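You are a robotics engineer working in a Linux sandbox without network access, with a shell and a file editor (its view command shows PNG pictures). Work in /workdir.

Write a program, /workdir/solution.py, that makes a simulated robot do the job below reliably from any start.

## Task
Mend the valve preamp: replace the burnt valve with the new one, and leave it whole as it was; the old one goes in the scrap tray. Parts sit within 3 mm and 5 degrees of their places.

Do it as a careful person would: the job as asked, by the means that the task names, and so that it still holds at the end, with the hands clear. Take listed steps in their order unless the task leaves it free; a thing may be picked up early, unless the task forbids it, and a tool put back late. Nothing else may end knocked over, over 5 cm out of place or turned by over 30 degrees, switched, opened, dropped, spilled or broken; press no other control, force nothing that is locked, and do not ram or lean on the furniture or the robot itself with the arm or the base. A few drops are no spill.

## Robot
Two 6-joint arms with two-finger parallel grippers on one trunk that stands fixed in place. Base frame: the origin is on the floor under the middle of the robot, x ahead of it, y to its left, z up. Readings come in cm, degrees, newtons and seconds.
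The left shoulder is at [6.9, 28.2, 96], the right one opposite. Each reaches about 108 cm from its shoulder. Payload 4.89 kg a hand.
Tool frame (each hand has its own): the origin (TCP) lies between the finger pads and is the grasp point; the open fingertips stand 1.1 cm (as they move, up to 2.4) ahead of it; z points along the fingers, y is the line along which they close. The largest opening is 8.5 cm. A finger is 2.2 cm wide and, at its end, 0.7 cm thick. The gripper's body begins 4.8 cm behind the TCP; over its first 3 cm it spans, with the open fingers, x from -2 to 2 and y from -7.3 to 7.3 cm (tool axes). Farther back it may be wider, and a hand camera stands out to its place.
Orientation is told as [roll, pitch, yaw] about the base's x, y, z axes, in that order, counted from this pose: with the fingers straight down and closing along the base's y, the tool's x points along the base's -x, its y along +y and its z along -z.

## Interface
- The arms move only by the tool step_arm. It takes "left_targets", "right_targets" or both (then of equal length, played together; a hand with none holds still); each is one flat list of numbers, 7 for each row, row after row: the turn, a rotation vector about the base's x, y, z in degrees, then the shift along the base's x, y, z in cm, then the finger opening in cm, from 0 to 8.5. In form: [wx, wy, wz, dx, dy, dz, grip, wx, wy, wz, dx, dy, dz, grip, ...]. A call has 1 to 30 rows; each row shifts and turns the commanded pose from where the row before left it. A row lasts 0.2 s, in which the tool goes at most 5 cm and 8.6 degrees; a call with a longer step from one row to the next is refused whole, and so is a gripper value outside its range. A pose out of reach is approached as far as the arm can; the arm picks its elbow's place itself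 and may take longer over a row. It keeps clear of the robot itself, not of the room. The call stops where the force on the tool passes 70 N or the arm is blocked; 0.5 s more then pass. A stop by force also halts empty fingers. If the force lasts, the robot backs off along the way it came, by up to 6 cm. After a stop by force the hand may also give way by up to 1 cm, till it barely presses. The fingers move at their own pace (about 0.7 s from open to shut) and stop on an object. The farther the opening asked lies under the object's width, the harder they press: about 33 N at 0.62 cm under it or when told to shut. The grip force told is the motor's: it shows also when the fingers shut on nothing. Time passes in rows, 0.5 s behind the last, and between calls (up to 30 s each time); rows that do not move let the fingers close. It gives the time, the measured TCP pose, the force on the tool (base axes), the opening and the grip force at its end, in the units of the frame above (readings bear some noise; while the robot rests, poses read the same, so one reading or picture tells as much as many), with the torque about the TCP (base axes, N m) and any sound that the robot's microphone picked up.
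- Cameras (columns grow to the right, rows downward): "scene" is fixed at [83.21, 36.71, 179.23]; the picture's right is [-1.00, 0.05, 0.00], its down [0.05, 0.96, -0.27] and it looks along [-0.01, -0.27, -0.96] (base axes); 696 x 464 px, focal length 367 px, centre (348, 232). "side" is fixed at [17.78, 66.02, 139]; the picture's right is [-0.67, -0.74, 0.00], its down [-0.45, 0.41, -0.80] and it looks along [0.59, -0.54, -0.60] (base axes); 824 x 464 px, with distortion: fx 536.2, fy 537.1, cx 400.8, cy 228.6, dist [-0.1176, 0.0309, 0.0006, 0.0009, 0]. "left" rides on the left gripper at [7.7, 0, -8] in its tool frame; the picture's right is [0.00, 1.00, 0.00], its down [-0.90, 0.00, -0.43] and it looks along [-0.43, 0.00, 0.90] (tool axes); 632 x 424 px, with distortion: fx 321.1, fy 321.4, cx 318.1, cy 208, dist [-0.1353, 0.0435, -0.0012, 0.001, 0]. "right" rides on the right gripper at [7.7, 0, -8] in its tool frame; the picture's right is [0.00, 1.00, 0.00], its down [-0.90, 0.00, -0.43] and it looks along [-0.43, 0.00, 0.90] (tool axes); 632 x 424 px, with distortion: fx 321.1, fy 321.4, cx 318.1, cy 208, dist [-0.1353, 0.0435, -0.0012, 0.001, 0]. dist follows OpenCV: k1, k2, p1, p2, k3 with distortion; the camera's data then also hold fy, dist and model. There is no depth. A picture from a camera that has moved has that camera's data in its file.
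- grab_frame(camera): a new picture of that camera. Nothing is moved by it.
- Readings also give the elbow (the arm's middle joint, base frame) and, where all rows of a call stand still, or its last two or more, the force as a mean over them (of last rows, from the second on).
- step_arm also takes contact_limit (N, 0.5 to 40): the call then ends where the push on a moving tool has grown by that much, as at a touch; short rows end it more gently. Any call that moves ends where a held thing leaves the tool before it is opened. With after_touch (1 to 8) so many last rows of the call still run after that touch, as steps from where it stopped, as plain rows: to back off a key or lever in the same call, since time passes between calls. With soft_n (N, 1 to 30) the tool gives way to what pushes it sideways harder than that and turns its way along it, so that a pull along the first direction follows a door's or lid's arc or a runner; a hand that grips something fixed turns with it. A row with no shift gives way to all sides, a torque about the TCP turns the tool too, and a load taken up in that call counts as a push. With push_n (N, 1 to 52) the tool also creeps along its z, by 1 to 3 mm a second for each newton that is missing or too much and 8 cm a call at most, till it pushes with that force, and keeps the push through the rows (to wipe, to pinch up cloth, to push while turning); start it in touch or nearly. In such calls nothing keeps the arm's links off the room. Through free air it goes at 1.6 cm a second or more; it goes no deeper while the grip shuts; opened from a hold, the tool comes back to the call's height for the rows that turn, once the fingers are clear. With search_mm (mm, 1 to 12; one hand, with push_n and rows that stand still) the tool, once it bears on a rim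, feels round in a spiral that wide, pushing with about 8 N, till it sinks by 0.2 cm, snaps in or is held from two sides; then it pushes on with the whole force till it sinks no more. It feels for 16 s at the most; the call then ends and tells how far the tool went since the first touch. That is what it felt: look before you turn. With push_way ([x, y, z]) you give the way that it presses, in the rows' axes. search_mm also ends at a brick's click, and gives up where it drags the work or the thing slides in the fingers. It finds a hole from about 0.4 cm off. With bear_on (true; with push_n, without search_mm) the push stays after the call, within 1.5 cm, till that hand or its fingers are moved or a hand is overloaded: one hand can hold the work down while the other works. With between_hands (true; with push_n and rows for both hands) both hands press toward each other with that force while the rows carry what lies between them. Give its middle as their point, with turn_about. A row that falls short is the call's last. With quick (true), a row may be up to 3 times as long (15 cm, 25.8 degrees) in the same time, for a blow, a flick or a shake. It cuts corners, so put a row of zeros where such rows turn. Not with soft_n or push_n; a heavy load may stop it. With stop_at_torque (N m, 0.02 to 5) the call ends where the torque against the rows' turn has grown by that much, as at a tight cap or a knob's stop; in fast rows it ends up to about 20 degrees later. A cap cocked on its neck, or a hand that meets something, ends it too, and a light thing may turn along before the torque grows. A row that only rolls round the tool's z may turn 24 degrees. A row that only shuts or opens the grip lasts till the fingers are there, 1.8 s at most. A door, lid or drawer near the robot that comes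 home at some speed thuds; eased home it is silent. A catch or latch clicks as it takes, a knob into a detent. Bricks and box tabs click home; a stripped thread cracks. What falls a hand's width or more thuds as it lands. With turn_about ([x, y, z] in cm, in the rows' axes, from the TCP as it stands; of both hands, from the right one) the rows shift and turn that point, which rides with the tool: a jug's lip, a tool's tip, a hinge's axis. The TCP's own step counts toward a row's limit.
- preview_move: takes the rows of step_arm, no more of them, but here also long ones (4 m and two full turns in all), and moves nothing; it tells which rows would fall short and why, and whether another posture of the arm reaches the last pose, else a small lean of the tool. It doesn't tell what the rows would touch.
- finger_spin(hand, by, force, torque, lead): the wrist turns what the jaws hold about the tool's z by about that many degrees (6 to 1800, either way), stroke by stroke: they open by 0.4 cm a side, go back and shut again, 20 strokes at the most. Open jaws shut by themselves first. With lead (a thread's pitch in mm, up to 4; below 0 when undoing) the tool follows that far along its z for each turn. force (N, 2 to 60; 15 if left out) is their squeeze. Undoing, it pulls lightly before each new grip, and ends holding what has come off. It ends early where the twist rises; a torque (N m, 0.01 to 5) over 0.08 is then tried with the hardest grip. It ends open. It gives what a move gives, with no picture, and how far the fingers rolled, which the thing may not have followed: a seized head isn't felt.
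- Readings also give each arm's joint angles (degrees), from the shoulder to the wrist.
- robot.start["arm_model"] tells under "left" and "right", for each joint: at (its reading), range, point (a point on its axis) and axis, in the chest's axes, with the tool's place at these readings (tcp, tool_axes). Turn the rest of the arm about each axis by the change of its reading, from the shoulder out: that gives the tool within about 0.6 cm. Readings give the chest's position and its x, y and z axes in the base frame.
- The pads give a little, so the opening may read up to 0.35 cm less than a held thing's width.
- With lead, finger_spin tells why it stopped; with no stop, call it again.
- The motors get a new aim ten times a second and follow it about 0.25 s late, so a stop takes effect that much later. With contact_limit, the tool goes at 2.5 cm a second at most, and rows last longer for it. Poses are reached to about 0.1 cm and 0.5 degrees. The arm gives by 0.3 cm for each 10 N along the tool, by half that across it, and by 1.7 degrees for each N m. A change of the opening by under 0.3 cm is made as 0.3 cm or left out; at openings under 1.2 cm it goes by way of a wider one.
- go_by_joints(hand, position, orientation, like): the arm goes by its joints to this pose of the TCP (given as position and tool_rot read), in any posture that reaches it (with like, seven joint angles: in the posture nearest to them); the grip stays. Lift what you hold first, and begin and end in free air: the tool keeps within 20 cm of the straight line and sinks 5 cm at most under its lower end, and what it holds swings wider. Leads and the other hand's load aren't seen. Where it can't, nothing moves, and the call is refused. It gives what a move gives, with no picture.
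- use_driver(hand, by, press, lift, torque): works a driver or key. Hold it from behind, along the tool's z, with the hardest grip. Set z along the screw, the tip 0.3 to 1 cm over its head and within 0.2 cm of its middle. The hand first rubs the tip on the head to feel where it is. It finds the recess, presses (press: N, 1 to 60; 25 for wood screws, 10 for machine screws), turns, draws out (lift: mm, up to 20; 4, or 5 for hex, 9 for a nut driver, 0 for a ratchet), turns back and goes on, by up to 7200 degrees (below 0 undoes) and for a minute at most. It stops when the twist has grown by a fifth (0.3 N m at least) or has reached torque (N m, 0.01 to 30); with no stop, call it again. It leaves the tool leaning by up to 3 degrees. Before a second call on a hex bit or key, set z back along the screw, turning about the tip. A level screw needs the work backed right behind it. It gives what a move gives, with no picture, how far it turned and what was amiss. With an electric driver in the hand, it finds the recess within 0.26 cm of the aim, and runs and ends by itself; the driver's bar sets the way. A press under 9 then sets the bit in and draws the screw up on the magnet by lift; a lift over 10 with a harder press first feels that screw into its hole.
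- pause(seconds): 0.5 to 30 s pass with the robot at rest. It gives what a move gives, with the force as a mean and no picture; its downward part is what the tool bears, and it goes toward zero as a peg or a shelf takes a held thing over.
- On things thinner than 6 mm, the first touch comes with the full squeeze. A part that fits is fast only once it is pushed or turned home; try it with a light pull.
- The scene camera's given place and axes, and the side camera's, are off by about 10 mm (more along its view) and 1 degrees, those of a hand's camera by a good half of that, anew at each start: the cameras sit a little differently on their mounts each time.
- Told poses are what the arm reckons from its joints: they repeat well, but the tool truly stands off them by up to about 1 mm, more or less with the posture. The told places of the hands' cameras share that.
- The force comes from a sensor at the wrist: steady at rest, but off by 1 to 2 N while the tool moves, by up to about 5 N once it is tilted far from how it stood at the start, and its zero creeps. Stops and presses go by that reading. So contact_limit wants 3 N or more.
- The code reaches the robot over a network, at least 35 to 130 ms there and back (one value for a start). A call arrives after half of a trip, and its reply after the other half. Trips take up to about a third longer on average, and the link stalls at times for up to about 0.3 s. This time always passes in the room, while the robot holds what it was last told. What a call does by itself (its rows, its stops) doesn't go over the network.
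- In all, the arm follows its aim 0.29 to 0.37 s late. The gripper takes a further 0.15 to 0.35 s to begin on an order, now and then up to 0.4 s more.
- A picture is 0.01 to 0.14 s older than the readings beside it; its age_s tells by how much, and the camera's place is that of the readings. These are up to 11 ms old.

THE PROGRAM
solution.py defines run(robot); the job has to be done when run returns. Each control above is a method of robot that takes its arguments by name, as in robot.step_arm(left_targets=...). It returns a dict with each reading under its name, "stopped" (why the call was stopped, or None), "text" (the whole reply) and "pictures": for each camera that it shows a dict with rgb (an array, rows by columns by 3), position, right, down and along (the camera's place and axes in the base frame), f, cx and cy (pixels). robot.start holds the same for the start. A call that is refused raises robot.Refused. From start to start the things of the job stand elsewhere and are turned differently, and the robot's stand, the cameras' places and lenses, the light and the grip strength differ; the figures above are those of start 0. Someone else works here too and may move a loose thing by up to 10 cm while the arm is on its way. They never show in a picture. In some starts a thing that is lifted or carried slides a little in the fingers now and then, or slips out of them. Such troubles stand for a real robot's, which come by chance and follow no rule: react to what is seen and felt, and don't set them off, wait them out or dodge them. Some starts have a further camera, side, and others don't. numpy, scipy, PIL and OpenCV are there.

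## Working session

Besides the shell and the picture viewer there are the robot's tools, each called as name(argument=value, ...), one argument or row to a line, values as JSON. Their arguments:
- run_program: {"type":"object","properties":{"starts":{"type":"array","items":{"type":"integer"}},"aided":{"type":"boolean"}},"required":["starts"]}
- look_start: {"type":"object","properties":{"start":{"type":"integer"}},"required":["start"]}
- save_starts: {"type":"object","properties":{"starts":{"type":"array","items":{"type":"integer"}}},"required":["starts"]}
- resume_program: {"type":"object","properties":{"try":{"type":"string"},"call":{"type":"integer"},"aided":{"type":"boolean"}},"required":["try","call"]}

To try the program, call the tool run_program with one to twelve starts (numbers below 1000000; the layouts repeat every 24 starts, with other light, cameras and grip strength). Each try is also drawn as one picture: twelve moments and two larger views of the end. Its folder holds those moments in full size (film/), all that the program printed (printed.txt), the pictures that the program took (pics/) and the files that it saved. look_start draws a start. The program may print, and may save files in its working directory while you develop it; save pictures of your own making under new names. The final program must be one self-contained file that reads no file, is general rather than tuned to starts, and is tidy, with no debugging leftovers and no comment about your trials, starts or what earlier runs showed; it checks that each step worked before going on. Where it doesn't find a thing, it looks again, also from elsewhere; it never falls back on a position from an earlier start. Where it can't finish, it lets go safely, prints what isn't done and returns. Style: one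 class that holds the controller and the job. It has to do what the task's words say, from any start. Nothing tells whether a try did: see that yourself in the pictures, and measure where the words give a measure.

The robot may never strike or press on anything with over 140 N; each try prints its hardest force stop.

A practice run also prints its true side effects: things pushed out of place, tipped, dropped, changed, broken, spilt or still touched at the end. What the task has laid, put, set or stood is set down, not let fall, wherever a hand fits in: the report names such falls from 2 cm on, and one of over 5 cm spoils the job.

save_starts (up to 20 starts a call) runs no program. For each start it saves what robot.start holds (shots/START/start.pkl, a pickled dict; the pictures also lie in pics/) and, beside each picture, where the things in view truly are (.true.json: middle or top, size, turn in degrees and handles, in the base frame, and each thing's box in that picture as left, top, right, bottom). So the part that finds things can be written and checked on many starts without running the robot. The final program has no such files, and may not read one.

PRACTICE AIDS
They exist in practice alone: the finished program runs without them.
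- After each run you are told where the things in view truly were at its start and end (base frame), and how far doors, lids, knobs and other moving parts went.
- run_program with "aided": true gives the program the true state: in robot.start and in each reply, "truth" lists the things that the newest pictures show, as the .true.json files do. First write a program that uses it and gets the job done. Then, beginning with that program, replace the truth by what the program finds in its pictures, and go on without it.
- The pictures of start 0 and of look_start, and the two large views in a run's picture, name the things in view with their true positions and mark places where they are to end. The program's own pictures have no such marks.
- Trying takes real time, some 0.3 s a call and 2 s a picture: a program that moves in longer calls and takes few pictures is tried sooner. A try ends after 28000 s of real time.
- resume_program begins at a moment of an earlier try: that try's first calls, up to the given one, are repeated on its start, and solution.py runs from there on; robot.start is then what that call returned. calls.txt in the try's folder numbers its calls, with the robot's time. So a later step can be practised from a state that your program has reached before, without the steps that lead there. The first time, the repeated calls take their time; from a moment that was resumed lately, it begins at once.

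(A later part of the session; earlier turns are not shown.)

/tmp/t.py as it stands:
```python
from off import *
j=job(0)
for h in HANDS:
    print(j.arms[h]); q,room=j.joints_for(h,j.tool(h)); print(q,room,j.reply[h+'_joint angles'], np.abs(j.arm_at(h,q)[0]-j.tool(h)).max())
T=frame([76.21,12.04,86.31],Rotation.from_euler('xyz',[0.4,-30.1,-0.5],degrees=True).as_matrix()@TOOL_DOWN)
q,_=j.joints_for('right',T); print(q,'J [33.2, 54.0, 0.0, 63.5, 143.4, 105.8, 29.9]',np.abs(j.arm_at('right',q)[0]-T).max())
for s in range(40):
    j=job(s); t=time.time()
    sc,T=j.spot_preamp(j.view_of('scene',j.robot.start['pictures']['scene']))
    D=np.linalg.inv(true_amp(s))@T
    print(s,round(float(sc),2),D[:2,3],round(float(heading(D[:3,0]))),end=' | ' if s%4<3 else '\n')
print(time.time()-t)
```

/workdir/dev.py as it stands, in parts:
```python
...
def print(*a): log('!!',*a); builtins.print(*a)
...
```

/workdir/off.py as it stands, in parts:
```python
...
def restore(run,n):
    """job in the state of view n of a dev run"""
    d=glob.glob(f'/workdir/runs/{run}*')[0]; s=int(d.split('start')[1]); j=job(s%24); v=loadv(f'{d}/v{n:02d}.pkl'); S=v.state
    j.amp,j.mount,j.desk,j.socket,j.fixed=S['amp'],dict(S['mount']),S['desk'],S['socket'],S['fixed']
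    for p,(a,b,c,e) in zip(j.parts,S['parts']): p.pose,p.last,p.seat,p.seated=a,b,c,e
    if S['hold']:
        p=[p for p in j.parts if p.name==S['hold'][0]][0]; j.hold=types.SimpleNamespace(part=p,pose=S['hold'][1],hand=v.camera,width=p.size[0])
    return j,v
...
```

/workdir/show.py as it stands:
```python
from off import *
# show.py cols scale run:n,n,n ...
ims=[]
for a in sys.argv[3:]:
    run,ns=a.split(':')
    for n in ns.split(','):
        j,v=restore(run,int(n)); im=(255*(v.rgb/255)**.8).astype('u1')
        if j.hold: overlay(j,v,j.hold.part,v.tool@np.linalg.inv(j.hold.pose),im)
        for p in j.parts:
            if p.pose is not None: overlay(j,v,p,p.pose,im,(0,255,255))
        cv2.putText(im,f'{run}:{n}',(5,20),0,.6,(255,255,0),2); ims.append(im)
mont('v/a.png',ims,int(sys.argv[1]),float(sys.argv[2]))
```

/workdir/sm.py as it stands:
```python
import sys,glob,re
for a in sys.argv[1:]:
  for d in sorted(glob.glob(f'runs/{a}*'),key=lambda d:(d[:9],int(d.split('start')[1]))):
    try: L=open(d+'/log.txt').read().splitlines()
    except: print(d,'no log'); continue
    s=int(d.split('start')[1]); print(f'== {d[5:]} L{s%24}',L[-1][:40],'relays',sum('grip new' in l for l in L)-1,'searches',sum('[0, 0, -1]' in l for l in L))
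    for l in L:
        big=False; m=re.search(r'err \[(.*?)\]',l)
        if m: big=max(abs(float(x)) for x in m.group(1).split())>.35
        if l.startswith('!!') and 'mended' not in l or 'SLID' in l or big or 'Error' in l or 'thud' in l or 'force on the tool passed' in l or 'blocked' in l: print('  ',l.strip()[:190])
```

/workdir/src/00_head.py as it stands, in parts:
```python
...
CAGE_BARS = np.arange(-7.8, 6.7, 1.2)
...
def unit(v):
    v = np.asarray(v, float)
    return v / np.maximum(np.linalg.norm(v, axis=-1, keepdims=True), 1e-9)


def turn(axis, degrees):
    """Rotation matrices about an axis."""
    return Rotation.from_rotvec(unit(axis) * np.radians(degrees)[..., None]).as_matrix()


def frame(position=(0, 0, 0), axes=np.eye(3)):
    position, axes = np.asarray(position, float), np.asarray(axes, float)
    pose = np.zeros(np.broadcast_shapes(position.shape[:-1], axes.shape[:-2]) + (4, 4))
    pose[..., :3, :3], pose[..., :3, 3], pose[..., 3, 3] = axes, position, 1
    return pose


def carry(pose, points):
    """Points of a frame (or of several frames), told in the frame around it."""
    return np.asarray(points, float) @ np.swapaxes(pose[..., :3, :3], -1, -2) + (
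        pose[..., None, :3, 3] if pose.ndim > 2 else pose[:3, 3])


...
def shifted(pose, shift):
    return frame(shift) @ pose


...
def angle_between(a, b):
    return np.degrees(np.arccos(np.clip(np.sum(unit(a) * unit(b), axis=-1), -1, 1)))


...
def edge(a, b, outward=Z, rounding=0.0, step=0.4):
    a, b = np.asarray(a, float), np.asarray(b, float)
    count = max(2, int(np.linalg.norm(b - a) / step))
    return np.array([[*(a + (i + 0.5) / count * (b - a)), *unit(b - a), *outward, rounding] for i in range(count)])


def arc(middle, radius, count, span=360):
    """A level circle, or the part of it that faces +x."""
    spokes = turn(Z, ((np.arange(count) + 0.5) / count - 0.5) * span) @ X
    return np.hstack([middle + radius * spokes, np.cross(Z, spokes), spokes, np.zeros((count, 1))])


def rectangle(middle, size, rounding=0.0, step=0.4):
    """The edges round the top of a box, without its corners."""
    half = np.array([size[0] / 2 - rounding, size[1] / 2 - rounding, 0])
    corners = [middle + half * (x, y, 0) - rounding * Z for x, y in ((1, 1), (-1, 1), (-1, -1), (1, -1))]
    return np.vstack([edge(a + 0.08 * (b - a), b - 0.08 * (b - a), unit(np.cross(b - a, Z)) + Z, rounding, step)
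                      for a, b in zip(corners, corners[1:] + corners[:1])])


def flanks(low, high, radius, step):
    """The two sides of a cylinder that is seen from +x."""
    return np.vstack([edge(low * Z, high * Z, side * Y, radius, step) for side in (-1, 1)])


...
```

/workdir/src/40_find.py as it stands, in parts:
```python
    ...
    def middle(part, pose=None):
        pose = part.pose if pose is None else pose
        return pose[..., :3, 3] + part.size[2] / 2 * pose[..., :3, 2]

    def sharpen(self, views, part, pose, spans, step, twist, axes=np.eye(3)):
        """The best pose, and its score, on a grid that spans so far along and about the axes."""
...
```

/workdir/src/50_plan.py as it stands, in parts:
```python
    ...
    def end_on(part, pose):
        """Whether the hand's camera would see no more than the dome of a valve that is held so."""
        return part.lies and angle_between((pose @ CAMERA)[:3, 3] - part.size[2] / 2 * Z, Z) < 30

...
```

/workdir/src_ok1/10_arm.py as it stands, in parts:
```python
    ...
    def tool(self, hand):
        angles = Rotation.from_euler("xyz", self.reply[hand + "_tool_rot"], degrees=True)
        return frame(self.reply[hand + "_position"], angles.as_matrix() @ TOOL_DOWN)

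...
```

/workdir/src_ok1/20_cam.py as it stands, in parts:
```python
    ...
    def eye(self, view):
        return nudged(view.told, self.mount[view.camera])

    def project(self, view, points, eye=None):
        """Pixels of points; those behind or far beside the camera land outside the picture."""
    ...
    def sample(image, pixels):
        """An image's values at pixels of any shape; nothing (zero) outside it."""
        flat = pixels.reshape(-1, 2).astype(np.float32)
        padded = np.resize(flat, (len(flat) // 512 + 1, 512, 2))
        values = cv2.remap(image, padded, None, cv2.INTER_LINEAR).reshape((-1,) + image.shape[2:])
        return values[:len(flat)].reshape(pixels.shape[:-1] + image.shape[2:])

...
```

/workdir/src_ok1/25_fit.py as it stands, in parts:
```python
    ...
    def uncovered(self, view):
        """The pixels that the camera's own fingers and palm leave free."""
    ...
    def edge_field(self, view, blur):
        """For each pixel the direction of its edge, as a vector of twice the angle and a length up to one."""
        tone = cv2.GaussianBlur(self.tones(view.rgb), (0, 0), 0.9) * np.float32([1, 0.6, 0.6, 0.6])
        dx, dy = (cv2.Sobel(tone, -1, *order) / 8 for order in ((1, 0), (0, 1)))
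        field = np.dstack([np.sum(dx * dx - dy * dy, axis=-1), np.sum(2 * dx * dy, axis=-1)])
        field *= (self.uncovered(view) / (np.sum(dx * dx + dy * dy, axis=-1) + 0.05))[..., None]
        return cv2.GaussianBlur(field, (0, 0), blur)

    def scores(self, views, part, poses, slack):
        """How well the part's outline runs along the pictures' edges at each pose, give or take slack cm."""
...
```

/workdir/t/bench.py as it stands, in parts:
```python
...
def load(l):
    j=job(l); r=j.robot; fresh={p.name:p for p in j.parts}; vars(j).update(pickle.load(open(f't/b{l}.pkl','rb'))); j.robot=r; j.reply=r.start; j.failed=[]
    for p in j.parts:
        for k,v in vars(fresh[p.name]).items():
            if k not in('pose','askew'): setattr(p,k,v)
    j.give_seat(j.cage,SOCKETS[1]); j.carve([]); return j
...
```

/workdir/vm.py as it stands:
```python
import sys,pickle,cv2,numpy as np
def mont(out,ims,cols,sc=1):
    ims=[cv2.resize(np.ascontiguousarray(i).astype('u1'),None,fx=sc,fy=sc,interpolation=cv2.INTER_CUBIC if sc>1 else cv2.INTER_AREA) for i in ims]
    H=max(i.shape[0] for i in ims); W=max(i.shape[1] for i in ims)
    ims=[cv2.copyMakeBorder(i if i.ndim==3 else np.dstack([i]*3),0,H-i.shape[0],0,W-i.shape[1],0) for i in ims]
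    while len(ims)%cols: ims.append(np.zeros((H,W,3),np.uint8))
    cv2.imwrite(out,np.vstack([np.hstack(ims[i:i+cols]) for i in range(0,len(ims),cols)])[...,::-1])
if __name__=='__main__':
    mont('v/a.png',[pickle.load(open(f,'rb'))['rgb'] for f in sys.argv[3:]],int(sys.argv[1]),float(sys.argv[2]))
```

```bash
cd /workdir && python3 sm.py 019
```

```text
== 019_start48 L0 end t 508.8 calls 257 relays 1 searches 1
   !! cage: it slipped out of the fingers
   hold cage v25 0.14 0.16  err [0.01 0.09 0.44] tilt 0/0
== 019_start49 L1 end t 509.4 calls 256 relays 2 searches 2
== 019_start50 L2 end t 508.1 calls 277 relays 2 searches 0
   hold new valve v29 0.25 0.44 SLID [-0.58  0.67  0.  ] 0 err [-0.32 -0.44 -0.37] tilt 90/91
   hold new valve v30 0.45 0.45  err [-0.36 -0.45 -0.29] tilt 90/91
   hold cage v38 0.1 0.27 SLID [0.   0.08 1.16] 18 err [-0.04  1.07  1.98] tilt 18/0
   hold cage v39 0.26 0.37 SLID [ 0.    2.64 -0.36] 24 err [-0.04 -0.08  1.07] tilt 24/8
   hold cage v40 0.36 0.46 SLID [-0.    0.15  1.08] 5 err [-0.1   0.1  -0.01] tilt 4/22
   !! cage: it does not keep still in the fingers
   !! cage: something is in the way where it was to be put
   hold cage v42 0.5 0.56  err [-0.09  0.71  0.07] tilt 0/10
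   !! cage: something is in the way where it was to be put
   hold cage v43 0.23 0.32  err [ 0.54 -0.3   1.89] tilt 0/5
   !! cage: something is in the way where it was to be put
   !! cage: it cannot be brought there as it is held
   !! cage: it cannot be brought there as it is held
   !! Stopped, because the cage could not be moved to its place. Not done: put the cage back.
== 019_start51 L3 end t 498.6 calls 258 relays 2 searches 1
   confirm cage v20 0.53 [-0.   -0.25  0.  ] err [-0.02 -0.39  0.06] tilt 0/0
   confirm cage v36 0.54 [0.15 0.   0.  ] err [ 0.13 -0.39  0.06] tilt 0/0
   hold cage v37 0.19 0.2  err [-0.09 -0.44  0.13] tilt 0/0
== 019_start52 L4 end t 504.7 calls 255 relays 2 searches 0
== 019_start64 L16 end t 298.8 calls 145 relays 1 searches 0
   !! new valve: there is no free way for the left arm
   !! new valve: there is no free way for the left arm
   !! new valve: there is no free way for the left arm
   !! new valve: there is no free way for the left arm
   !! new valve: there is no free way for the left arm
   !! new valve: there is no free way for the left arm
   !! Stopped, because the new valve could not be moved to its place. Not done: plug in the new valve; put the shield back; put the cage back.
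== 019_start67 L19 end t 441.2 calls 232 relays 1 searches 0
== 019_start70 L22 end t 612.7 calls 306 relays 4 searches 2
   !! new valve: the fingers did not get round it
   measure new valve v32 0.19 False [88.78 -5.28 72.11] err [2.48 1.72 0.01] tilt 90/90
   confirm cage v44 0.52 [ 0.16 -0.    0.  ] err [0.36 0.04 0.06] tilt 0/0
```

```bash
cd /workdir && ./py show.py 3 0.7 019_start50:19,38,39 019_start48:25 019_start51:37,36; grep -n "grip cage" -A12 runs/019_start48/log.txt | head -32 | cut -c1-200
```

```text
6: grip cage #57 left tilt 0 cam down open 6.8 cost 0.0/0.4 at [82.1  14.01 81.68] 0.6s
7-   amp v18 0.59 [-0.08  0.03  0.  ] 0.14
8-   confirm cage v18  [-0.08  0.02  0.  ] err [ 0.02  0.03 -0.07] tilt 0/0
9-      #65 t157 l [82.04, 14.04, 81.64] [0.2, 0.1, -89.8] F [-0.3, -0.3, 0.1] w 6.83 6 
10-      #67 t161 l [82.04, 13.94, 81.71] [-0.2, 0.0, -90.2] F [4.2, -1.6, -0.3] w 5.2 
11-      #68 t162 l [81.98, 14.0, 82.6] [-0.2, 0.0, -90.2] F [-0.2, -0.1, -1.7] w 5.2  heard: pop
12-      #69 t163 l [81.95, 13.99, 89.84] [-0.3, 0.3, -90.2] F [0.7, 0.0, 0.4] w 1.84 the held thing left the tool; the commanded pose is now the 
13-!! cage: it slipped out of the fingers
14- find cage #69
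15-   measure cage v22 0.52 False [81.89 14.06 79.63] err [-0.11  0.16 -0.17] tilt 0/0
16: grip cage #84 left tilt 0 cam down open 6.8 cost 0.0/0.5 at [81.89 14.06 81.68] 0.2s
17-   confirm cage v24 0.51 [-0.02 -0.05  0.  ] err [-0.13  0.11 -0.17] tilt 0/0
18-      #91 t204 l [81.87, 13.97, 81.61] [-0.1, 0.3, -89.9] F [-0.1, 0.0, 0.2] w 6.83 6 
19-      #93 t207 l [81.96, 14.01, 81.78] [0.4, -0.1, -90.4] F [2.4, -0.7, 1.9] w 5.2 
20-   hold cage v25 0.14 0.16  err [0.01 0.09 0.44] tilt 0/0
21-   give [72.2  15.51 76.88] tilt 0
22-      #101 t219 l [72.13, 15.47, 77.45] [0.2, 0.2, -89.9] F [0.0, 0.3, -1.6] w 5.2 3.5 TOUCH
23-      #102 t220 l [72.15, 15.48, 77.41] [0.1, 0.0, -90.0] F [0.5, 0.2, -1.3] w 5.2 3.5 TOUCH
24-   confirm cage v26 0.61 [ 0.13 -0.24  0.  ] err [ 0.23 -0.23 -0.07] tilt 0/0
25-   amp v27 0.98 [-0.02  0.05  0.  ] -0.05
26- socket 0
27- grip shield #110 left tilt 0 cam down open 4.5 cost 0.0/1.6 at [82.    9.29 81.38] 0.4s
28-   amp v28 0.83 [ 0.06 -0.08  0.  ] -0.09
--
93: grip cage #226 left tilt 0 cam down open 6.8 cost 0.0/0.4 at [72.33 15.27 76.88] 0.1s
94-   confirm cage v38 0.61 [ 0.02 -0.02  0.  ] err [ 0.25 -0.24 -0.07] tilt 0/0
95-      #233 t464 l [72.38, 15.21, 76.9] [0.3, 0.0, -89.7] F [-0.1, -0.2, 0.4] w 6.8 6 
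96-      #235 t467 l [72.28, 15.29, 76.92] [-0.4, -0.1, -89.7] F [-0.7, -0.3, 0.4] w 5.2 
97-   hold cage v39 0.15 0.16  err [ 0.03 -0.09 -0.1 ] tilt 0/1
98-   amp v39 0.00 [0. 0. 0.] 0.00
99-   give [82.08 14.03 81.68] tilt 0
100-      #242 t483 l [82.12, 14.02, 82.81] [-0.1, -0.3, -90.0] F [-0.6, -0.7, 0.6] w 5.2 5 TOUCH
```

View /workdir/v/a.png

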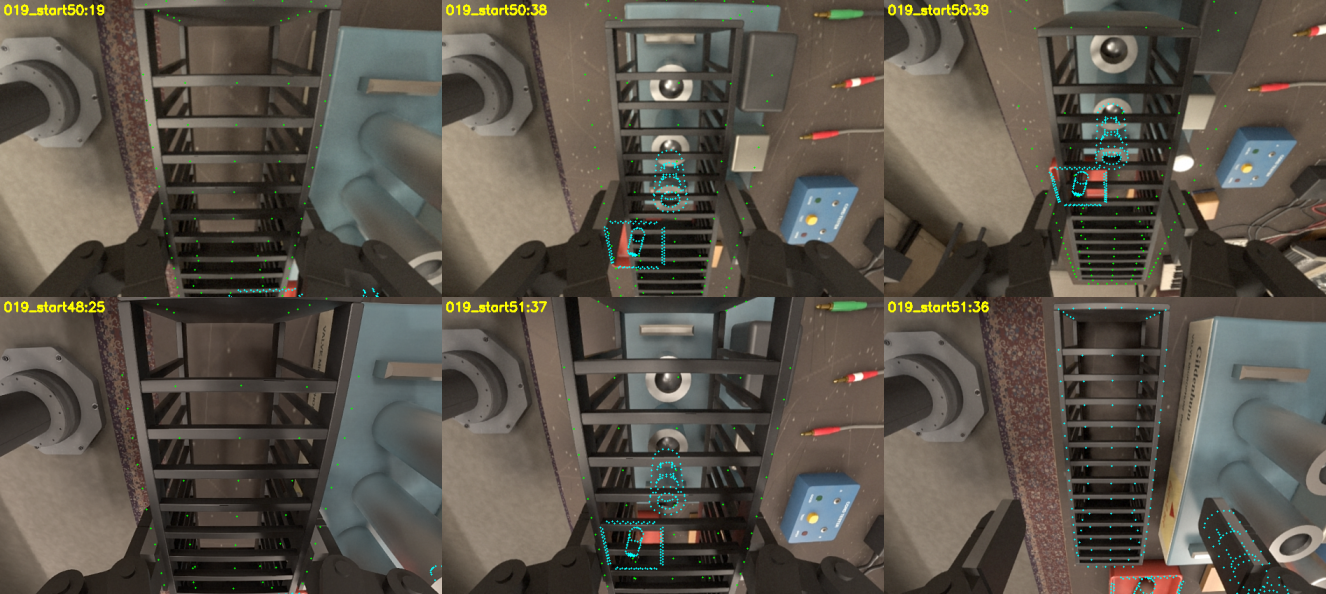

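```bash
cd /workdir && cat > t/h1.py <<'E'
from off import *
NM={'cage':'valve cage','shield':'valve shield'}
def holds(pat):
  for d in sorted(glob.glob(f'runs/{pat}*')):
    for f in sorted(glob.glob(d+'/v*.pkl')):
        n=int(f.split('/v')[1][:-4]); S=pickle.load(open(f,'rb'))
        if S['state']['hold']:
            j,v=restore(d[5:],n); p=j.hold.part; pose=v.tool@np.linalg.inv(j.hold.pose); m=j.middle(p,pose)
            T=[t for t in v.truth or [] if t['name']==NM.get(p.name,p.name) and 'centre' in t]
            if T: yield d[5:],n,j,v,p,pose,min(T,key=lambda t:np.linalg.norm(m-t['centre']))
if __name__=='__main__':
  for a in sys.argv[1:]:
    for d,n,j,v,p,pose,t in holds(a):
        e=t['centre']-j.middle(p,pose)
        if np.abs(e).max()>.25 or abs(t['tilt']-angle_between(pose[:3,2],Z))>3: print(d,n,p.name,'true-exp',e,'tool',e@v.tool[:3,:3],'tilt',round(angle_between(pose[:3,2],Z)),t['tilt'],'toolz',v.tool[:3,2])
E
./py t/h1.py 018 019; python3 - <<'E'
import pickle
print([t for t in pickle.load(open('/workdir/runs/019_start50/v39.pkl','rb'))['truth'] if 'cage' in t['name']])
E
grep -n "grip cage" -A12 runs/019_start50/log.txt | tail -32 | cut -c1-200
```

```text
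018_start29 23 burnt valve true-exp [0.07 0.12 0.61] tool [ 0.35 -0.06 -0.52] tilt 90 91 toolz [-0.01 -0.71 -0.71]
019_start48 25 cage true-exp [-0.01 -0.09 -0.44] tool [-0.09 -0.01  0.44] tilt 0 0 toolz [ 0. -0. -1.]
019_start50 29 new valve true-exp [ 0.1   0.17 -0.27] tool [ 0.23 -0.04  0.24] tilt 90 91 toolz [-0.09 -0.11 -0.99]
019_start50 30 new valve true-exp [0.36 0.45 0.29] tool [ 0.5  -0.02 -0.41] tilt 90 91 toolz [-0.14 -0.17 -0.98]
019_start50 38 cage true-exp [ 0.04 -0.15 -3.01] tool [-0.14  0.04  3.01] tilt 0 0 toolz [-0. -0. -1.]
019_start50 39 cage true-exp [ 0.03 -1.17 -1.56] tool [-0.63  0.04  1.85] tilt 0 8 toolz [-0.   -0.31 -0.95]
019_start50 40 cage true-exp [ 0.09  0.08 -1.29] tool [0.93 0.1  0.9 ] tilt 0 22 toolz [-0.   -0.67 -0.74]
019_start50 41 cage true-exp [ 0.02 -0.08  0.08] tool [-0.12  0.02  0.  ] tilt 0 26 toolz [ 0.01 -0.73 -0.68]
019_start50 42 cage true-exp [ 0.09 -0.71 -0.07] tool [ 0.54 -0.09 -0.47] tilt 0 10 toolz [-0.01  0.73 -0.69]
019_start50 43 cage true-exp [-0.54  0.3  -1.89] tool [1.8  0.   0.84] tilt 0 5 toolz [ 0.63 -0.36 -0.68]
019_start51 37 cage true-exp [ 0.09  0.44 -0.13] tool [0.44 0.09 0.13] tilt 0 0 toolz [ 0.01  0.   -1.  ]
019_start52 32 new valve true-exp [ 0.01 -0.13  0.28] tool [-0.15 -0.11 -0.25] tilt 0 1 toolz [ 0.56  0.43 -0.71]
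019_start70 23 shield true-exp [-0.28  0.09 -0.03] tool [0.28 0.09 0.03] tilt 0 0 toolz [ 0.  0. -1.]
019_start70 43 shield true-exp [-0.3   0.11 -0.07] tool [ 0.31 -0.06  0.07] tilt 0 0 toolz [-0.  0. -1.]
[{'name': 'valve cage', 'centre': [81.9, 7.8, 86.3], 'size': [17.4, 5.2, 7.8], 'yaw': -90.0, 'tilt': 8, 'foot_top_z': [81.1, 91.4]}]
6: grip cage #56 left tilt 0 cam down open 6.8 cost 0.0/0.4 at [81.99  8.91 81.75] 0.7s
7-   amp v18 0.75 [-0.06  0.02  0.  ] 0.25
8-   confirm cage v18  [-0.06  0.01  0.  ] err [-0.07 -0.09 -0.  ] tilt 0/0
9-      #65 t151 l [81.96, 8.94, 81.75] [0.0, 0.3, -89.7] F [0.4, 0.1, 0.0] w 6.84 6 
10-      #67 t153 l [81.99, 8.86, 81.83] [0.4, -0.1, -90.2] F [6.2, -1.3, -0.6] w 5.18 
11-      #68 t154 l [81.97, 8.88, 82.72] [0.2, -0.1, -90.2] F [1.3, 0.2, -1.4] w 5.18  heard: pop
12-   hold cage v19 0.21 0.23  err [-0.09 -0.13  0.07] tilt 0/0
13-   give [72.09 11.3  76.95] tilt 0
14-      #75 t165 l [72.1, 11.33, 77.08] [-0.2, 0.2, -90.2] F [0.3, 0.5, -1.2] w 5.18 3.5 TOUCH
15-      #76 t166 l [72.12, 11.33, 77.04] [-0.1, -0.1, -90.2] F [-0.1, 0.5, 0.6] w 5.18 3.5 TOUCH
16-   confirm cage v20 0.59 [0.16 0.24 0.  ] err [ 0.15  0.04 -0.  ] tilt 0/0
17-   amp v21 1.00 [-0.01  0.04  0.  ] -0.08
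18- socket 0
--
97: grip cage #226 left tilt 0 cam down open 6.8 cost 0.0/0.4 at [72.25 11.54 76.95] 0.1s
98-   confirm cage v37 0.59 [-0.11 -0.01  0.  ] err [ 0.04  0.03 -0.  ] tilt 0/0
99-      #233 t430 l [72.17, 11.48, 77.0] [-0.3, 0.0, -89.5] F [-0.3, 0.1, -0.3] w 6.84 6 
100-      #235 t433 l [72.05, 11.59, 76.88] [0.2, -0.1, -90.0] F [-0.4, 0.7, 0.1] w 5.18 
101-   hold cage v38 0.1 0.27 SLID [0.   0.08 1.16] 18 err [-0.04  1.07  1.98] tilt 18/0
102-   amp v38 0.83 [-0.04  0.02  0.  ] -0.06
103-   hold cage v39 0.26 0.37 SLID [ 0.    2.64 -0.36] 24 err [-0.04 -0.08  1.07] tilt 24/8
104-   amp v39 0.69 [ 0.   -0.02  0.  ] 0.47
105-   hold cage v40 0.36 0.46 SLID [-0.    0.15  1.08] 5 err [-0.1   0.1  -0.01] tilt 4/22
106-   amp v40 0.83 [ 0.15 -0.09  0.  ] 0.02
107-!! cage: it does not keep still in the fingers
108-   hold cage v41 0.53 0.56  err [-0.02  0.08 -0.08] tilt 0/26
109-   give [72.07 14.16 78.82] tilt 47
```

```bash
cd /workdir && cat > t/h2.py <<'E'
from off import *
ims=[]
for run,n in (('019_start51',18),('019_start49',18)):
    j,v=restore(run,n); P=j.cage.pose
    for z in (7.8,):
        g=carry(P,np.stack(np.meshgrid(np.arange(-3.2,3.2,.015),np.arange(-9.6,9.6,.015),[z],indexing='ij'),-1)[:,:,0])
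        im=(255*(j.sample(v.rgb,j.project(v,g))/255)**.6).astype('u1')
        for y in range(-9,10): cv2.line(im,(int((y+9.6)/.015),0),(int((y+9.6)/.015),14),(255,255,0)); cv2.putText(im,str(y),(int((y+9.6)/.015)-5,28),0,.4,(255,255,0))
        for x in np.arange(-3,3.1,.5): cv2.line(im,(0,int((x+3.2)/.015)),(14,int((x+3.2)/.015)),(255,255,0)); cv2.putText(im,str(x),(16,int((x+3.2)/.015)+4),0,.4,(255,255,0))
        ims.append(im); print(carry(np.linalg.inv(P),j.eye(v)[:3,3]))
mont('v/a.png',ims,1,1)
E
./py t/h2.py
```

```text
[-0.48  7.31 18.75]
[ 0.33  7.69 19.65]
```

View /workdir/v/a.png

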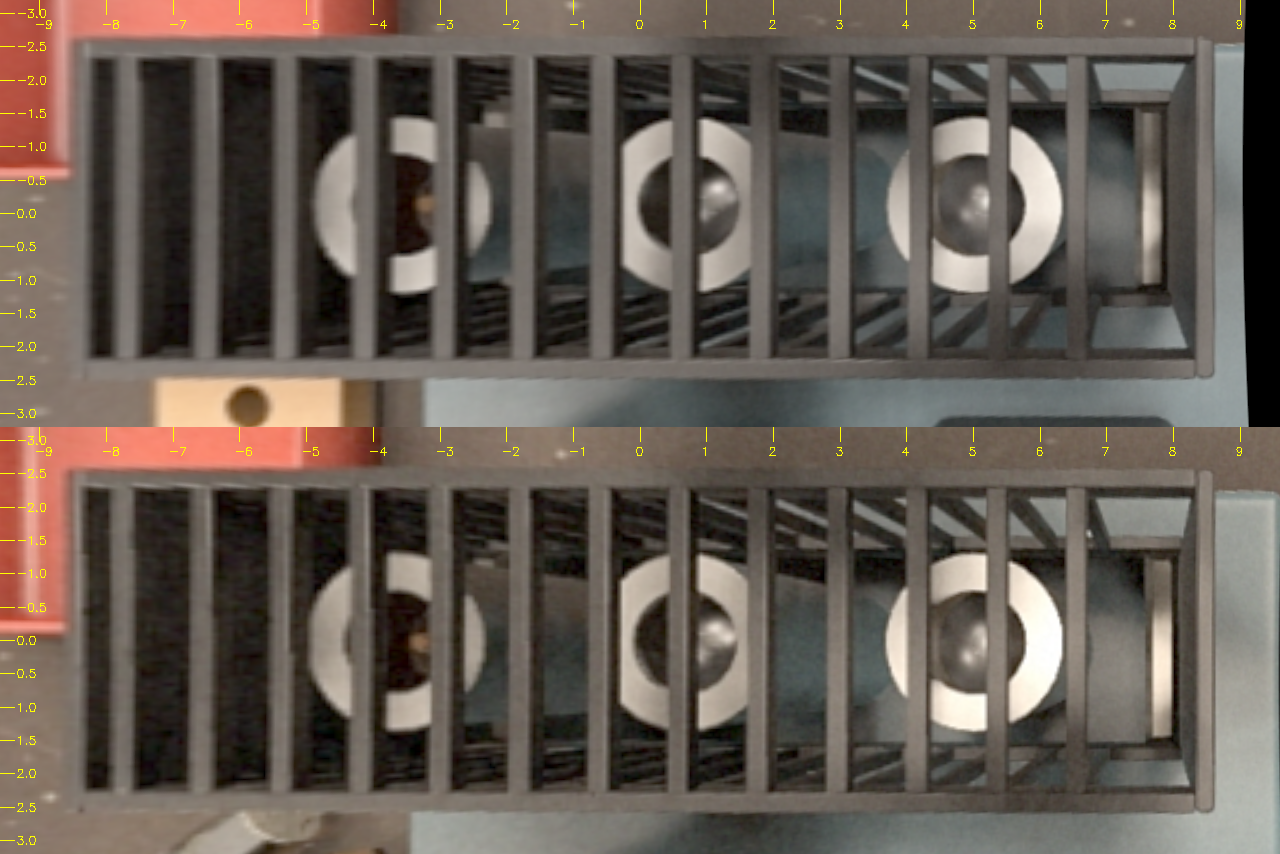

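```bash
cd /workdir && cat > t/h3.py <<'E'
from t.h1 import *
D={}
for a in ('018','019'):
    for d,n,j,v,p,pose,t in holds(a):
        e=t['centre']-j.middle(p,pose)
        if np.abs(e).max()<.2 and abs(t['tilt']-angle_between(pose[:3,2],Z))<3 and not j.end_on(p,j.hold.pose): D.setdefault(p.name,[]).append((j,v,p,pose,d,n))
for name,L in D.items():
    print(name,len(L))
    for j,v,p,pose,d,n in L:
        eye=j.eye(v)[:3,3]; s=unit(j.middle(p,pose)-eye); y=v.tool[:3,1]; u=np.cross(y,s); ax=np.stack([u,y,s],-1)
        k=j.sharpen([v],p,pose,(0,0,0,0,0,0),.05,2,ax)[1]
        b,sc=j.sharpen([v],p,pose,(.4,.1,1.2,0,0,0),.05,2,ax)
        print('  ',d[9:],n,'ang %.0f'%angle_between(-s,pose[:3,2]),'dist %.1f'%np.linalg.norm(j.middle(p,pose)-eye),'%.2f %.2f'%(k,sc),(b-pose)[:3,3]@ax)
E
./py t/h3.py
```

```text
cage 13
   29 15 ang 25 dist 12.2 0.09 0.24 [0.05 0.1  0.1 ]
   29 33 ang 25 dist 12.2 0.16 0.23 [ 0.05 -0.1   0.1 ]
   48 39 ang 41 dist 11.4 0.02 0.18 [-0.05  0.1   0.  ]
   49 19 ang 38 dist 12.4 0.17 0.27 [-0.2   0.09  0.2 ]
   49 36 ang 38 dist 12.4 0.02 0.27 [ 0.15 -0.1  -0.05]
   50 19 ang 38 dist 12.5 0.10 0.28 [ 0.2 -0.1 -0. ]
   52 19 ang 38 dist 11.5 0.06 0.18 [-0.15  0.05  0.05]
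   52 36 ang 38 dist 11.5 0.13 0.18 [-0.35 -0.02  0.8 ]
   64 19 ang 41 dist 12.1 0.10 0.25 [-0.15  0.1   0.2 ]
   67 19 ang 39 dist 12.6 0.15 0.30 [ 0.15 -0.1   0.15]
   67 33 ang 39 dist 12.6 0.09 0.30 [ 0.3  -0.1   0.05]
   70 19 ang 38 dist 12.4 0.17 0.28 [ 0.1  -0.11  0.3 ]
   70 45 ang 38 dist 12.4 0.12 0.30 [0.1  0.09 0.2 ]
shield 13
   29 19 ang 46 dist 13.4 0.42 0.49 [-0.   -0.    0.15]
   29 31 ang 46 dist 13.4 0.43 0.54 [ 0.05 -0.    0.05]
   48 29 ang 40 dist 11.6 0.30 0.43 [-0.05  0.05 -0.05]
   48 37 ang 40 dist 11.6 0.42 0.44 [-0.    0.05 -0.05]
   50 23 ang 37 dist 12.8 0.25 0.46 [0.05 0.01 0.2 ]
   50 36 ang 37 dist 12.8 0.48 0.54 [-0.    0.01  0.2 ]
   51 23 ang 39 dist 11.8 0.09 0.36 [0.15 0.   0.15]
   51 35 ang 39 dist 11.8 0.41 0.47 [-0.05  0.    0.15]
   52 23 ang 37 dist 11.7 0.35 0.38 [ 0.05  0.01 -0.25]
   52 34 ang 37 dist 11.7 0.28 0.40 [-0.05 -0.05 -0.05]
   64 23 ang 40 dist 12.3 0.41 0.44 [-0.05 -0.    0.1 ]
   67 23 ang 38 dist 12.8 0.18 0.45 [0.1  0.   0.05]
   67 31 ang 38 dist 12.8 0.36 0.53 [0.05 0.   0.15]
burnt valve 8
   29 22 ang 81 dist 13.4 0.29 0.57 [-0.   -0.01  0.75]
   48 32 ang 97 dist 12.9 0.28 0.53 [-0.1   0.1   0.45]
   50 26 ang 98 dist 12.1 0.47 0.68 [ 0.05 -0.01  0.35]
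   51 26 ang 97 dist 13.9 0.36 0.62 [-0.1  -0.06  0.4 ]
   52 26 ang 100 dist 12.6 0.41 0.54 [0.05 0.   0.3 ]
   64 26 ang 100 dist 12.3 0.46 0.62 [ 0.05 -0.01  0.35]
   67 26 ang 97 dist 13.7 0.38 0.58 [-0.   -0.05  0.5 ]
   70 26 ang 94 dist 11.6 0.19 0.62 [ 0.15 -0.    0.35]
new valve 12
   29 26 ang 126 dist 11.9 0.41 0.53 [-0.1   0.01  0.4 ]
   29 29 ang 95 dist 12.3 0.31 0.49 [-0.    0.01  0.65]
   48 35 ang 94 dist 11.2 0.38 0.39 [-0.1  -0.03  0.65]
   49 29 ang 92 dist 11.1 0.29 0.57 [-0.05  0.02  0.5 ]
   49 32 ang 81 dist 12.2 0.34 0.48 [-0.1   0.01  0.45]
   50 33 ang 83 dist 12.1 0.29 0.55 [-0.1  -0.01  0.3 ]
   51 29 ang 112 dist 13.8 0.24 0.55 [-0.25 -0.06  0.5 ]
   51 32 ang 82 dist 13.8 0.09 0.51 [-0.2  -0.01  0.55]
   51 33 ang 82 dist 13.8 0.17 0.54 [-0.25  0.03  0.65]
   52 29 ang 122 dist 12.1 0.50 0.53 [-0.05  0.    0.4 ]
   67 29 ang 101 dist 13.4 0.40 0.45 [ 0.05 -0.   -0.1 ]
   70 40 ang 95 dist 11.3 0.51 0.62 [-0.05 -0.    0.4 ]
```

```bash
cd /workdir && cat > t/h4.py <<'E'
from t.h1 import *
D={}
for a in ('018','019'):
    for d,n,j,v,p,pose,t in holds(a):
        e=t['centre']-j.middle(p,pose)
        if np.abs(e).max()<.2 and abs(t['tilt']-angle_between(pose[:3,2],Z))<3 and not j.end_on(p,j.hold.pose):
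            eye=j.eye(v)[:3,3]; s=unit(j.middle(p,pose)-eye); y=v.tool[:3,1]; u=np.cross(y,s); ax=np.stack([u,y,s],-1)
            f=j.edge_field(v,.7); j.edge_field=lambda v,b,f=f:f; un=j.uncovered(v); j.uncovered=lambda v,un=un:un
            D.setdefault(p.name,[]).append([j,v,p,shifted(pose,.07*s),ax])
def dm(c,r):
    spokes = turn(X, np.linspace(-100, 100, 11)) @ Z
    return np.hstack([np.tile(c * Z, (11, 1)), np.cross(X, spokes), spokes, np.full((11, 1), r)])
def new(q): return np.vstack([flanks(0.15,1.3,q['pr'],.29),arc(q['m1']*Z,q['r1'],9,190),flanks(2.2,3.3,q['pl'],.36),arc(q['m2']*Z,q['r2'],9,190),arc(q['g']*Z,q['gr'],7,150),dm(q['dc'],q['dr'])])
def burnt(q):
    pins = [edge((0.4, y, 0.1), (0.4, y, 0.6), step=0.18) for y in (-q['p2'], -q['p1'], q['p1'], q['p2'])]
    return np.vstack(pins + [arc(q['b'] * Z, q['br'], 7, 170), flanks(0.9, 4.4, q['r'], 0.45), arc(q['g'] * Z, q['gr'], 5, 140), dm(q['dc'],q['dr'])])
def cage(q):
    top=q['top']*Z
    return np.vstack([rectangle(top,(2*q['xo'],2*q['yo']),step=.9),rectangle(top,(2*q['xi'],2*q['yi']),step=.9)]
      +[edge((-2.1,at+q['b0']+s*q['bw'],q['bz']),(2.1,at+q['b0']+s*q['bw'],q['bz']),step=1.3) for at in CAGE_BARS for s in (-1,1)])
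Q={'new valve':(new,dict(pr=.58,m1=1.66,r1=.92,pl=.64,m2=3.81,r2=.92,g=4.39,gr=1.04,dc=4.75,dr=1.04)),'burnt valve':(burnt,dict(p1=.15,p2=.45,b=.7,br=1,r=1.01,g=4.39,gr=1.02,dc=4.75,dr=1.04)),
   'cage':(cage,dict(top=7.72,xo=2.57,xi=2.33,yo=8.66,yi=8.42,b0=0,bw=.15,bz=7.72))}
for name,(fn,q) in Q.items():
    L=D[name]; P=[l[3] for l in L]
    def sc(q):
        o=fn(q); r=[]
        for (j,v,p,_,ax),pose in zip(L,P): p.outline=o; r.append(j.scores([v],p,pose[None],0)[0])
        return np.mean(r)
    for it in range(5):
        sc(q); P=[j.sharpen([v],p,pose,(.3,.15,.2*(name=='cage'),0,2.1,0),.03,1,ax)[0] for j,v,p,pose,ax in L]
        mean=np.mean([(j.middle(p,a)-j.middle(p,pose))@pose[:3,:3] for a,(j,v,p,pose,ax) in zip(P,L)],0); dz=mean*((0,0,1) if name!='cage' else (0,1,1))
        P=[a@frame(-dz) for a in P]
        for k in q:
            vals=q[k]+np.arange(-.16,.161,.02); q[k]=round(float(vals[np.argmax([sc({**q,k:x}) for x in vals])]),2)
        print(name,mean,'%.3f'%sc(q),q)
    print([((j.sharpen([v],p,pose,(.4,.1,1.2,0,0,0),.05,2,ax)[0]-pose)[:3,3]@ax)[2].round(2) for j,v,p,pose,ax in L])
E
./py t/h4.py | sed 's/np.float64//g'
```

```text
new valve [-0.01 -0.01  0.05] 0.483 {'pr': 0.58, 'm1': 1.78, 'r1': 0.86, 'pl': 0.62, 'm2': 3.85, 'r2': 0.88, 'g': 4.41, 'gr': 1.0, 'dc': 4.79, 'dr': 1.04}
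new valve [-0.01 -0.    0.02] 0.508 {'pr': 0.58, 'm1': 1.8, 'r1': 0.88, 'pl': 0.62, 'm2': 3.87, 'r2': 0.72, 'g': 4.43, 'gr': 0.96, 'dc': 4.81, 'dr': 1.04}
new valve [-0.01 -0.    0.  ] 0.516 {'pr': 0.58, 'm1': 1.8, 'r1': 0.88, 'pl': 0.62, 'm2': 3.87, 'r2': 0.7, 'g': 4.43, 'gr': 0.94, 'dc': 4.81, 'dr': 1.04}
new valve [-0.01  0.    0.01] 0.519 {'pr': 0.58, 'm1': 1.8, 'r1': 0.88, 'pl': 0.62, 'm2': 3.87, 'r2': 0.58, 'g': 4.45, 'gr': 0.9, 'dc': 4.81, 'dr': 1.04}
new valve [-0.01 -0.    0.01] 0.523 {'pr': 0.58, 'm1': 1.8, 'r1': 0.86, 'pl': 0.62, 'm2': 3.87, 'r2': 0.58, 'g': 4.45, 'gr': 0.88, 'dc': 4.81, 'dr': 1.04}
[(-0.35), (0.1), (0.05), (0.3), (0.2), (-0.1), (-0.45), (0.1), (0.15), (-0.3), (-0.35), (0.2)]
burnt valve [-0.    0.   -0.03] 0.596 {'p1': 0.09, 'p2': 0.57, 'b': 0.7, 'br': 0.88, 'r': 0.95, 'g': 4.33, 'gr': 0.96, 'dc': 4.71, 'dr': 1.04}
burnt valve [-0.    0.    0.01] 0.640 {'p1': 0.09, 'p2': 0.57, 'b': 0.72, 'br': 0.88, 'r': 0.95, 'g': 4.35, 'gr': 0.94, 'dc': 4.71, 'dr': 1.02}
burnt valve [-0.    0.    0.01] 0.650 {'p1': 0.09, 'p2': 0.59, 'b': 0.74, 'br': 0.9, 'r': 0.95, 'g': 4.35, 'gr': 0.96, 'dc': 4.71, 'dr': 1.0}
burnt valve [-0.   -0.    0.01] 0.659 {'p1': 0.09, 'p2': 0.59, 'b': 0.76, 'br': 0.9, 'r': 0.95, 'g': 4.37, 'gr': 0.96, 'dc': 4.73, 'dr': 0.98}
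burnt valve [-0.  0.  0.] 0.663 {'p1': 0.09, 'p2': 0.59, 'b': 0.76, 'br': 0.92, 'r': 0.95, 'g': 4.37, 'gr': 0.96, 'dc': 4.75, 'dr': 0.98}
[(0.3), (-0.05), (-0.1), (-0.05), (-0.1), (-0.05), (-0.05), (-0.05)]
cage [0.   0.01 0.  ] 0.311 {'top': 7.74, 'xo': 2.59, 'xi': 2.31, 'yo': 8.5, 'yi': 8.44, 'b0': -0.0, 'bw': 0.15, 'bz': 7.72}
cage [ 0.01 -0.01 -0.01] 0.324 {'top': 7.74, 'xo': 2.59, 'xi': 2.31, 'yo': 8.44, 'yi': 8.44, 'b0': -0.0, 'bw': 0.15, 'bz': 7.72}
cage [ 0.01 -0.   -0.  ] 0.327 {'top': 7.74, 'xo': 2.59, 'xi': 2.31, 'yo': 8.44, 'yi': 8.44, 'b0': -0.0, 'bw': 0.15, 'bz': 7.72}
cage [ 0.01 -0.   -0.  ] 0.327 {'top': 7.74, 'xo': 2.59, 'xi': 2.31, 'yo': 8.44, 'yi': 8.44, 'b0': -0.0, 'bw': 0.15, 'bz': 7.72}
cage [ 0.01 -0.   -0.  ] 0.327 {'top': 7.74, 'xo': 2.59, 'xi': 2.31, 'yo': 8.44, 'yi': 8.44, 'b0': -0.0, 'bw': 0.15, 'bz': 7.72}
[(0.0), (-0.1), (-0.15), (0.05), (-0.1), (0.0), (-0.1), (-0.2), (0.05), (0.1), (-0.0), (0.0), (0.15)]
```

```bash
cd /workdir && grep -v "^      #" runs/019_start70/log.txt | cut -c1-170 | sed -n '1,70p'; grep -v "^      #" runs/019_start64/log.txt | cut -c1-170 | tail -14
```

```text
calibrate 0.81 [85.11 14.   71.06] -0.1
 find scrap tray #44
   measure scrap tray v14 0.83 False [77.06 -7.37 72.36] err [0.06 0.13 0.06] tilt 0/0
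 find new valve #50
   measure new valve v16 0.40 False [86.18 -7.64 72.11] err [0.08 0.06 0.11] tilt 90/90
 grip cage #56 left tilt 0 cam down open 6.8 cost 0.0/0.4 at [82.11 14.01 81.81] 0.2s
   amp v18 0.73 [-0.03 -0.11  0.  ] 0.05
   confirm cage v18  [-0.03 -0.12  0.  ] err [ 0.08 -0.1   0.06] tilt 0/0
   hold cage v19 0.23 0.24  err [ 0.13 -0.19  0.11] tilt 0/1
   give [72.21 15.5  77.01] tilt 0
   confirm cage v20 0.51 [0.19 0.14 0.  ] err [0.2  0.04 0.06] tilt 0/0
   amp v21 0.99 [ 0.06 -0.01  0.  ] -0.17
 socket 0
 grip shield #83 left tilt 0 cam down open 4.5 cost 0.0/1.6 at [82.11  9.1  81.51] 0.4s
   amp v22 0.69 [ 0.06 -0.03  0.  ] -0.05
   confirm shield v22  [ 0.06 -0.03  0.  ] err [ 0.17 -0.13  0.06] tilt 0/0
   hold shield v23 0.35 0.35  err [ 0.28 -0.09  0.03] tilt 0/0
   give [72.21 31.7  76.71] tilt 0
   confirm shield v24 0.69 [ 0.02 -0.06  0.  ] err [ 0.12 -0.06  0.06] tilt 0/0
 grip burnt valve #105 right tilt 60 cam down open 3.7 cost 1.3/4.7 at [80.25  8.27 80.26] 2.5s
   amp v25 0.54 [-0.11  0.1   0.  ] 0.25
   confirm burnt valve v25  [-0.09  0.09  0.  ] err [ 0.08 -0.05  0.06] tilt 0/0
   hold burnt valve v26 0.5 0.55  err [ 0.1   0.09 -0.18] tilt 90/91
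   confirm scrap tray v26 0.57 [-0.01 -0.13  0.  ] err [ 0.05 -0.    0.06] tilt 0/0
   give [77.39 -6.35 74.59] tilt 30
   confirm burnt valve v27 0.42 [ 0.1  -0.39  0.  ] err [ 0.05 -0.19  0.11] tilt 90/90
 grip new valve #129 None 3.1s
 grip new valve #129 left tilt 90 cam down open 7.6 cost 6.3/14.5 at [85.24 -7.61 73.35] 3.0s
   confirm new valve v28 0.46 [ 0.22 -0.17  0.  ] err [ 0.29 -0.12  0.11] tilt 90/90
!! new valve: the fingers did not get round it
 find new valve #142
   measure new valve v32 0.19 False [88.78 -5.28 72.11] err [2.48 1.72 0.01] tilt 90/90
   measure new valve v34 0.44 False [86.42 -6.95 72.11] err [0.12 0.05 0.01] tilt 90/90
 grip new valve #166 None 2.6s
 grip new valve #166 left tilt 110 cam down open 2.9 cost 5.7/18.1 at [85.27 -9.18 74.27] 3.0s
   confirm new valve v36 0.5 [ 0.15 -0.14  0.  ] err [ 0.27 -0.09  0.01] tilt 90/90
   hold new valve v37 0.19 0.25  err [ 0.04 -0.25  0.2 ] tilt 90/88
   give [ 77.01 -18.2   74.42] tilt 21
   confirm new valve v38 0.44 [0.3  0.13 0.  ] err [ 0.11 -0.06  0.11] tilt 90/90
 grip new valve #192 right tilt 60 cam up open 3.7 cost 0.3/3.1 at [ 80.43 -19.42  73.94] 1.1s
   confirm new valve v39 0.45 [-0.19  0.2   0.  ] err [-0.08  0.14  0.11] tilt 90/90
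   hold new valve v40 0.54 0.54  err [ 0.04  0.03 -0.19] tilt 0/0
   amp v40 0.47 [0. 0. 0.] 0.00
   give [80.39  8.45 80.12] tilt 60
   press [82.08  9.15 84.45]
 grip shield #233 left tilt 0 cam down open 4.5 cost 0.0/1.6 at [72.22 31.64 76.71] 0.4s
   confirm shield v41 0.74 [ 0.01 -0.    0.  ] err [ 0.13 -0.06  0.06] tilt 0/0
   hold shield v42 0.42 0.42  err [ 0.24 -0.2   0.11] tilt 0/1
   amp v42 0.75 [ 0.13 -0.12  0.  ] -0.27
   hold shield v43 0.39 0.39  err [ 0.3  -0.11  0.07] tilt 0/0
   amp v43 0.75 [0. 0. 0.] 0.01
   give [82.2   9.05 81.51] tilt 0
   press [82.2   9.05 84.88]
 grip cage #269 left tilt 0 cam down open 6.8 cost 0.0/0.4 at [72.4  15.64 77.01] 0.1s
   confirm cage v44 0.52 [ 0.16 -0.    0.  ] err [0.36 0.04 0.06] tilt 0/0
   hold cage v45 0.2 0.21  err [ 0.13 -0.03  0.12] tilt 0/0
   amp v45 0.81 [-0.13  0.04  0.  ] -0.01
   give [82.09 13.89 81.81] tilt 0
   press [82.09 13.89 85.86]
!! The preamp is mended.
end t 612.7 calls 306
   confirm scrap tray v26 0.61 [-0.21  0.02  0.  ] err [-0.13 -0.04  0.01] tilt 0/0
   give [82.47 -1.51 74.54] tilt 30
   confirm burnt valve v27 0.51 [-0.17 -0.11  0.  ] err [-0.2  -0.05  0.06] tilt 90/90
 grip new valve #129 None 1.3s
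 grip new valve #129 left tilt 110 cam down open 3.7 cost 3.0/11.6 at [96.96  2.16 74.14] 1.8s
   confirm new valve v28 0.51 [ 0.21 -0.04  0.  ] err [0.04 0.02 0.06] tilt 90/90
!! new valve: there is no free way for the left arm
!! new valve: there is no free way for the left arm
!! new valve: there is no free way for the left arm
!! new valve: there is no free way for the left arm
!! new valve: there is no free way for the left arm
!! new valve: there is no free way for the left arm
!! Stopped, because the new valve could not be moved to its place. Not done: plug in the new valve; put the shield back; put the cage back.
end t 298.8 calls 145
```

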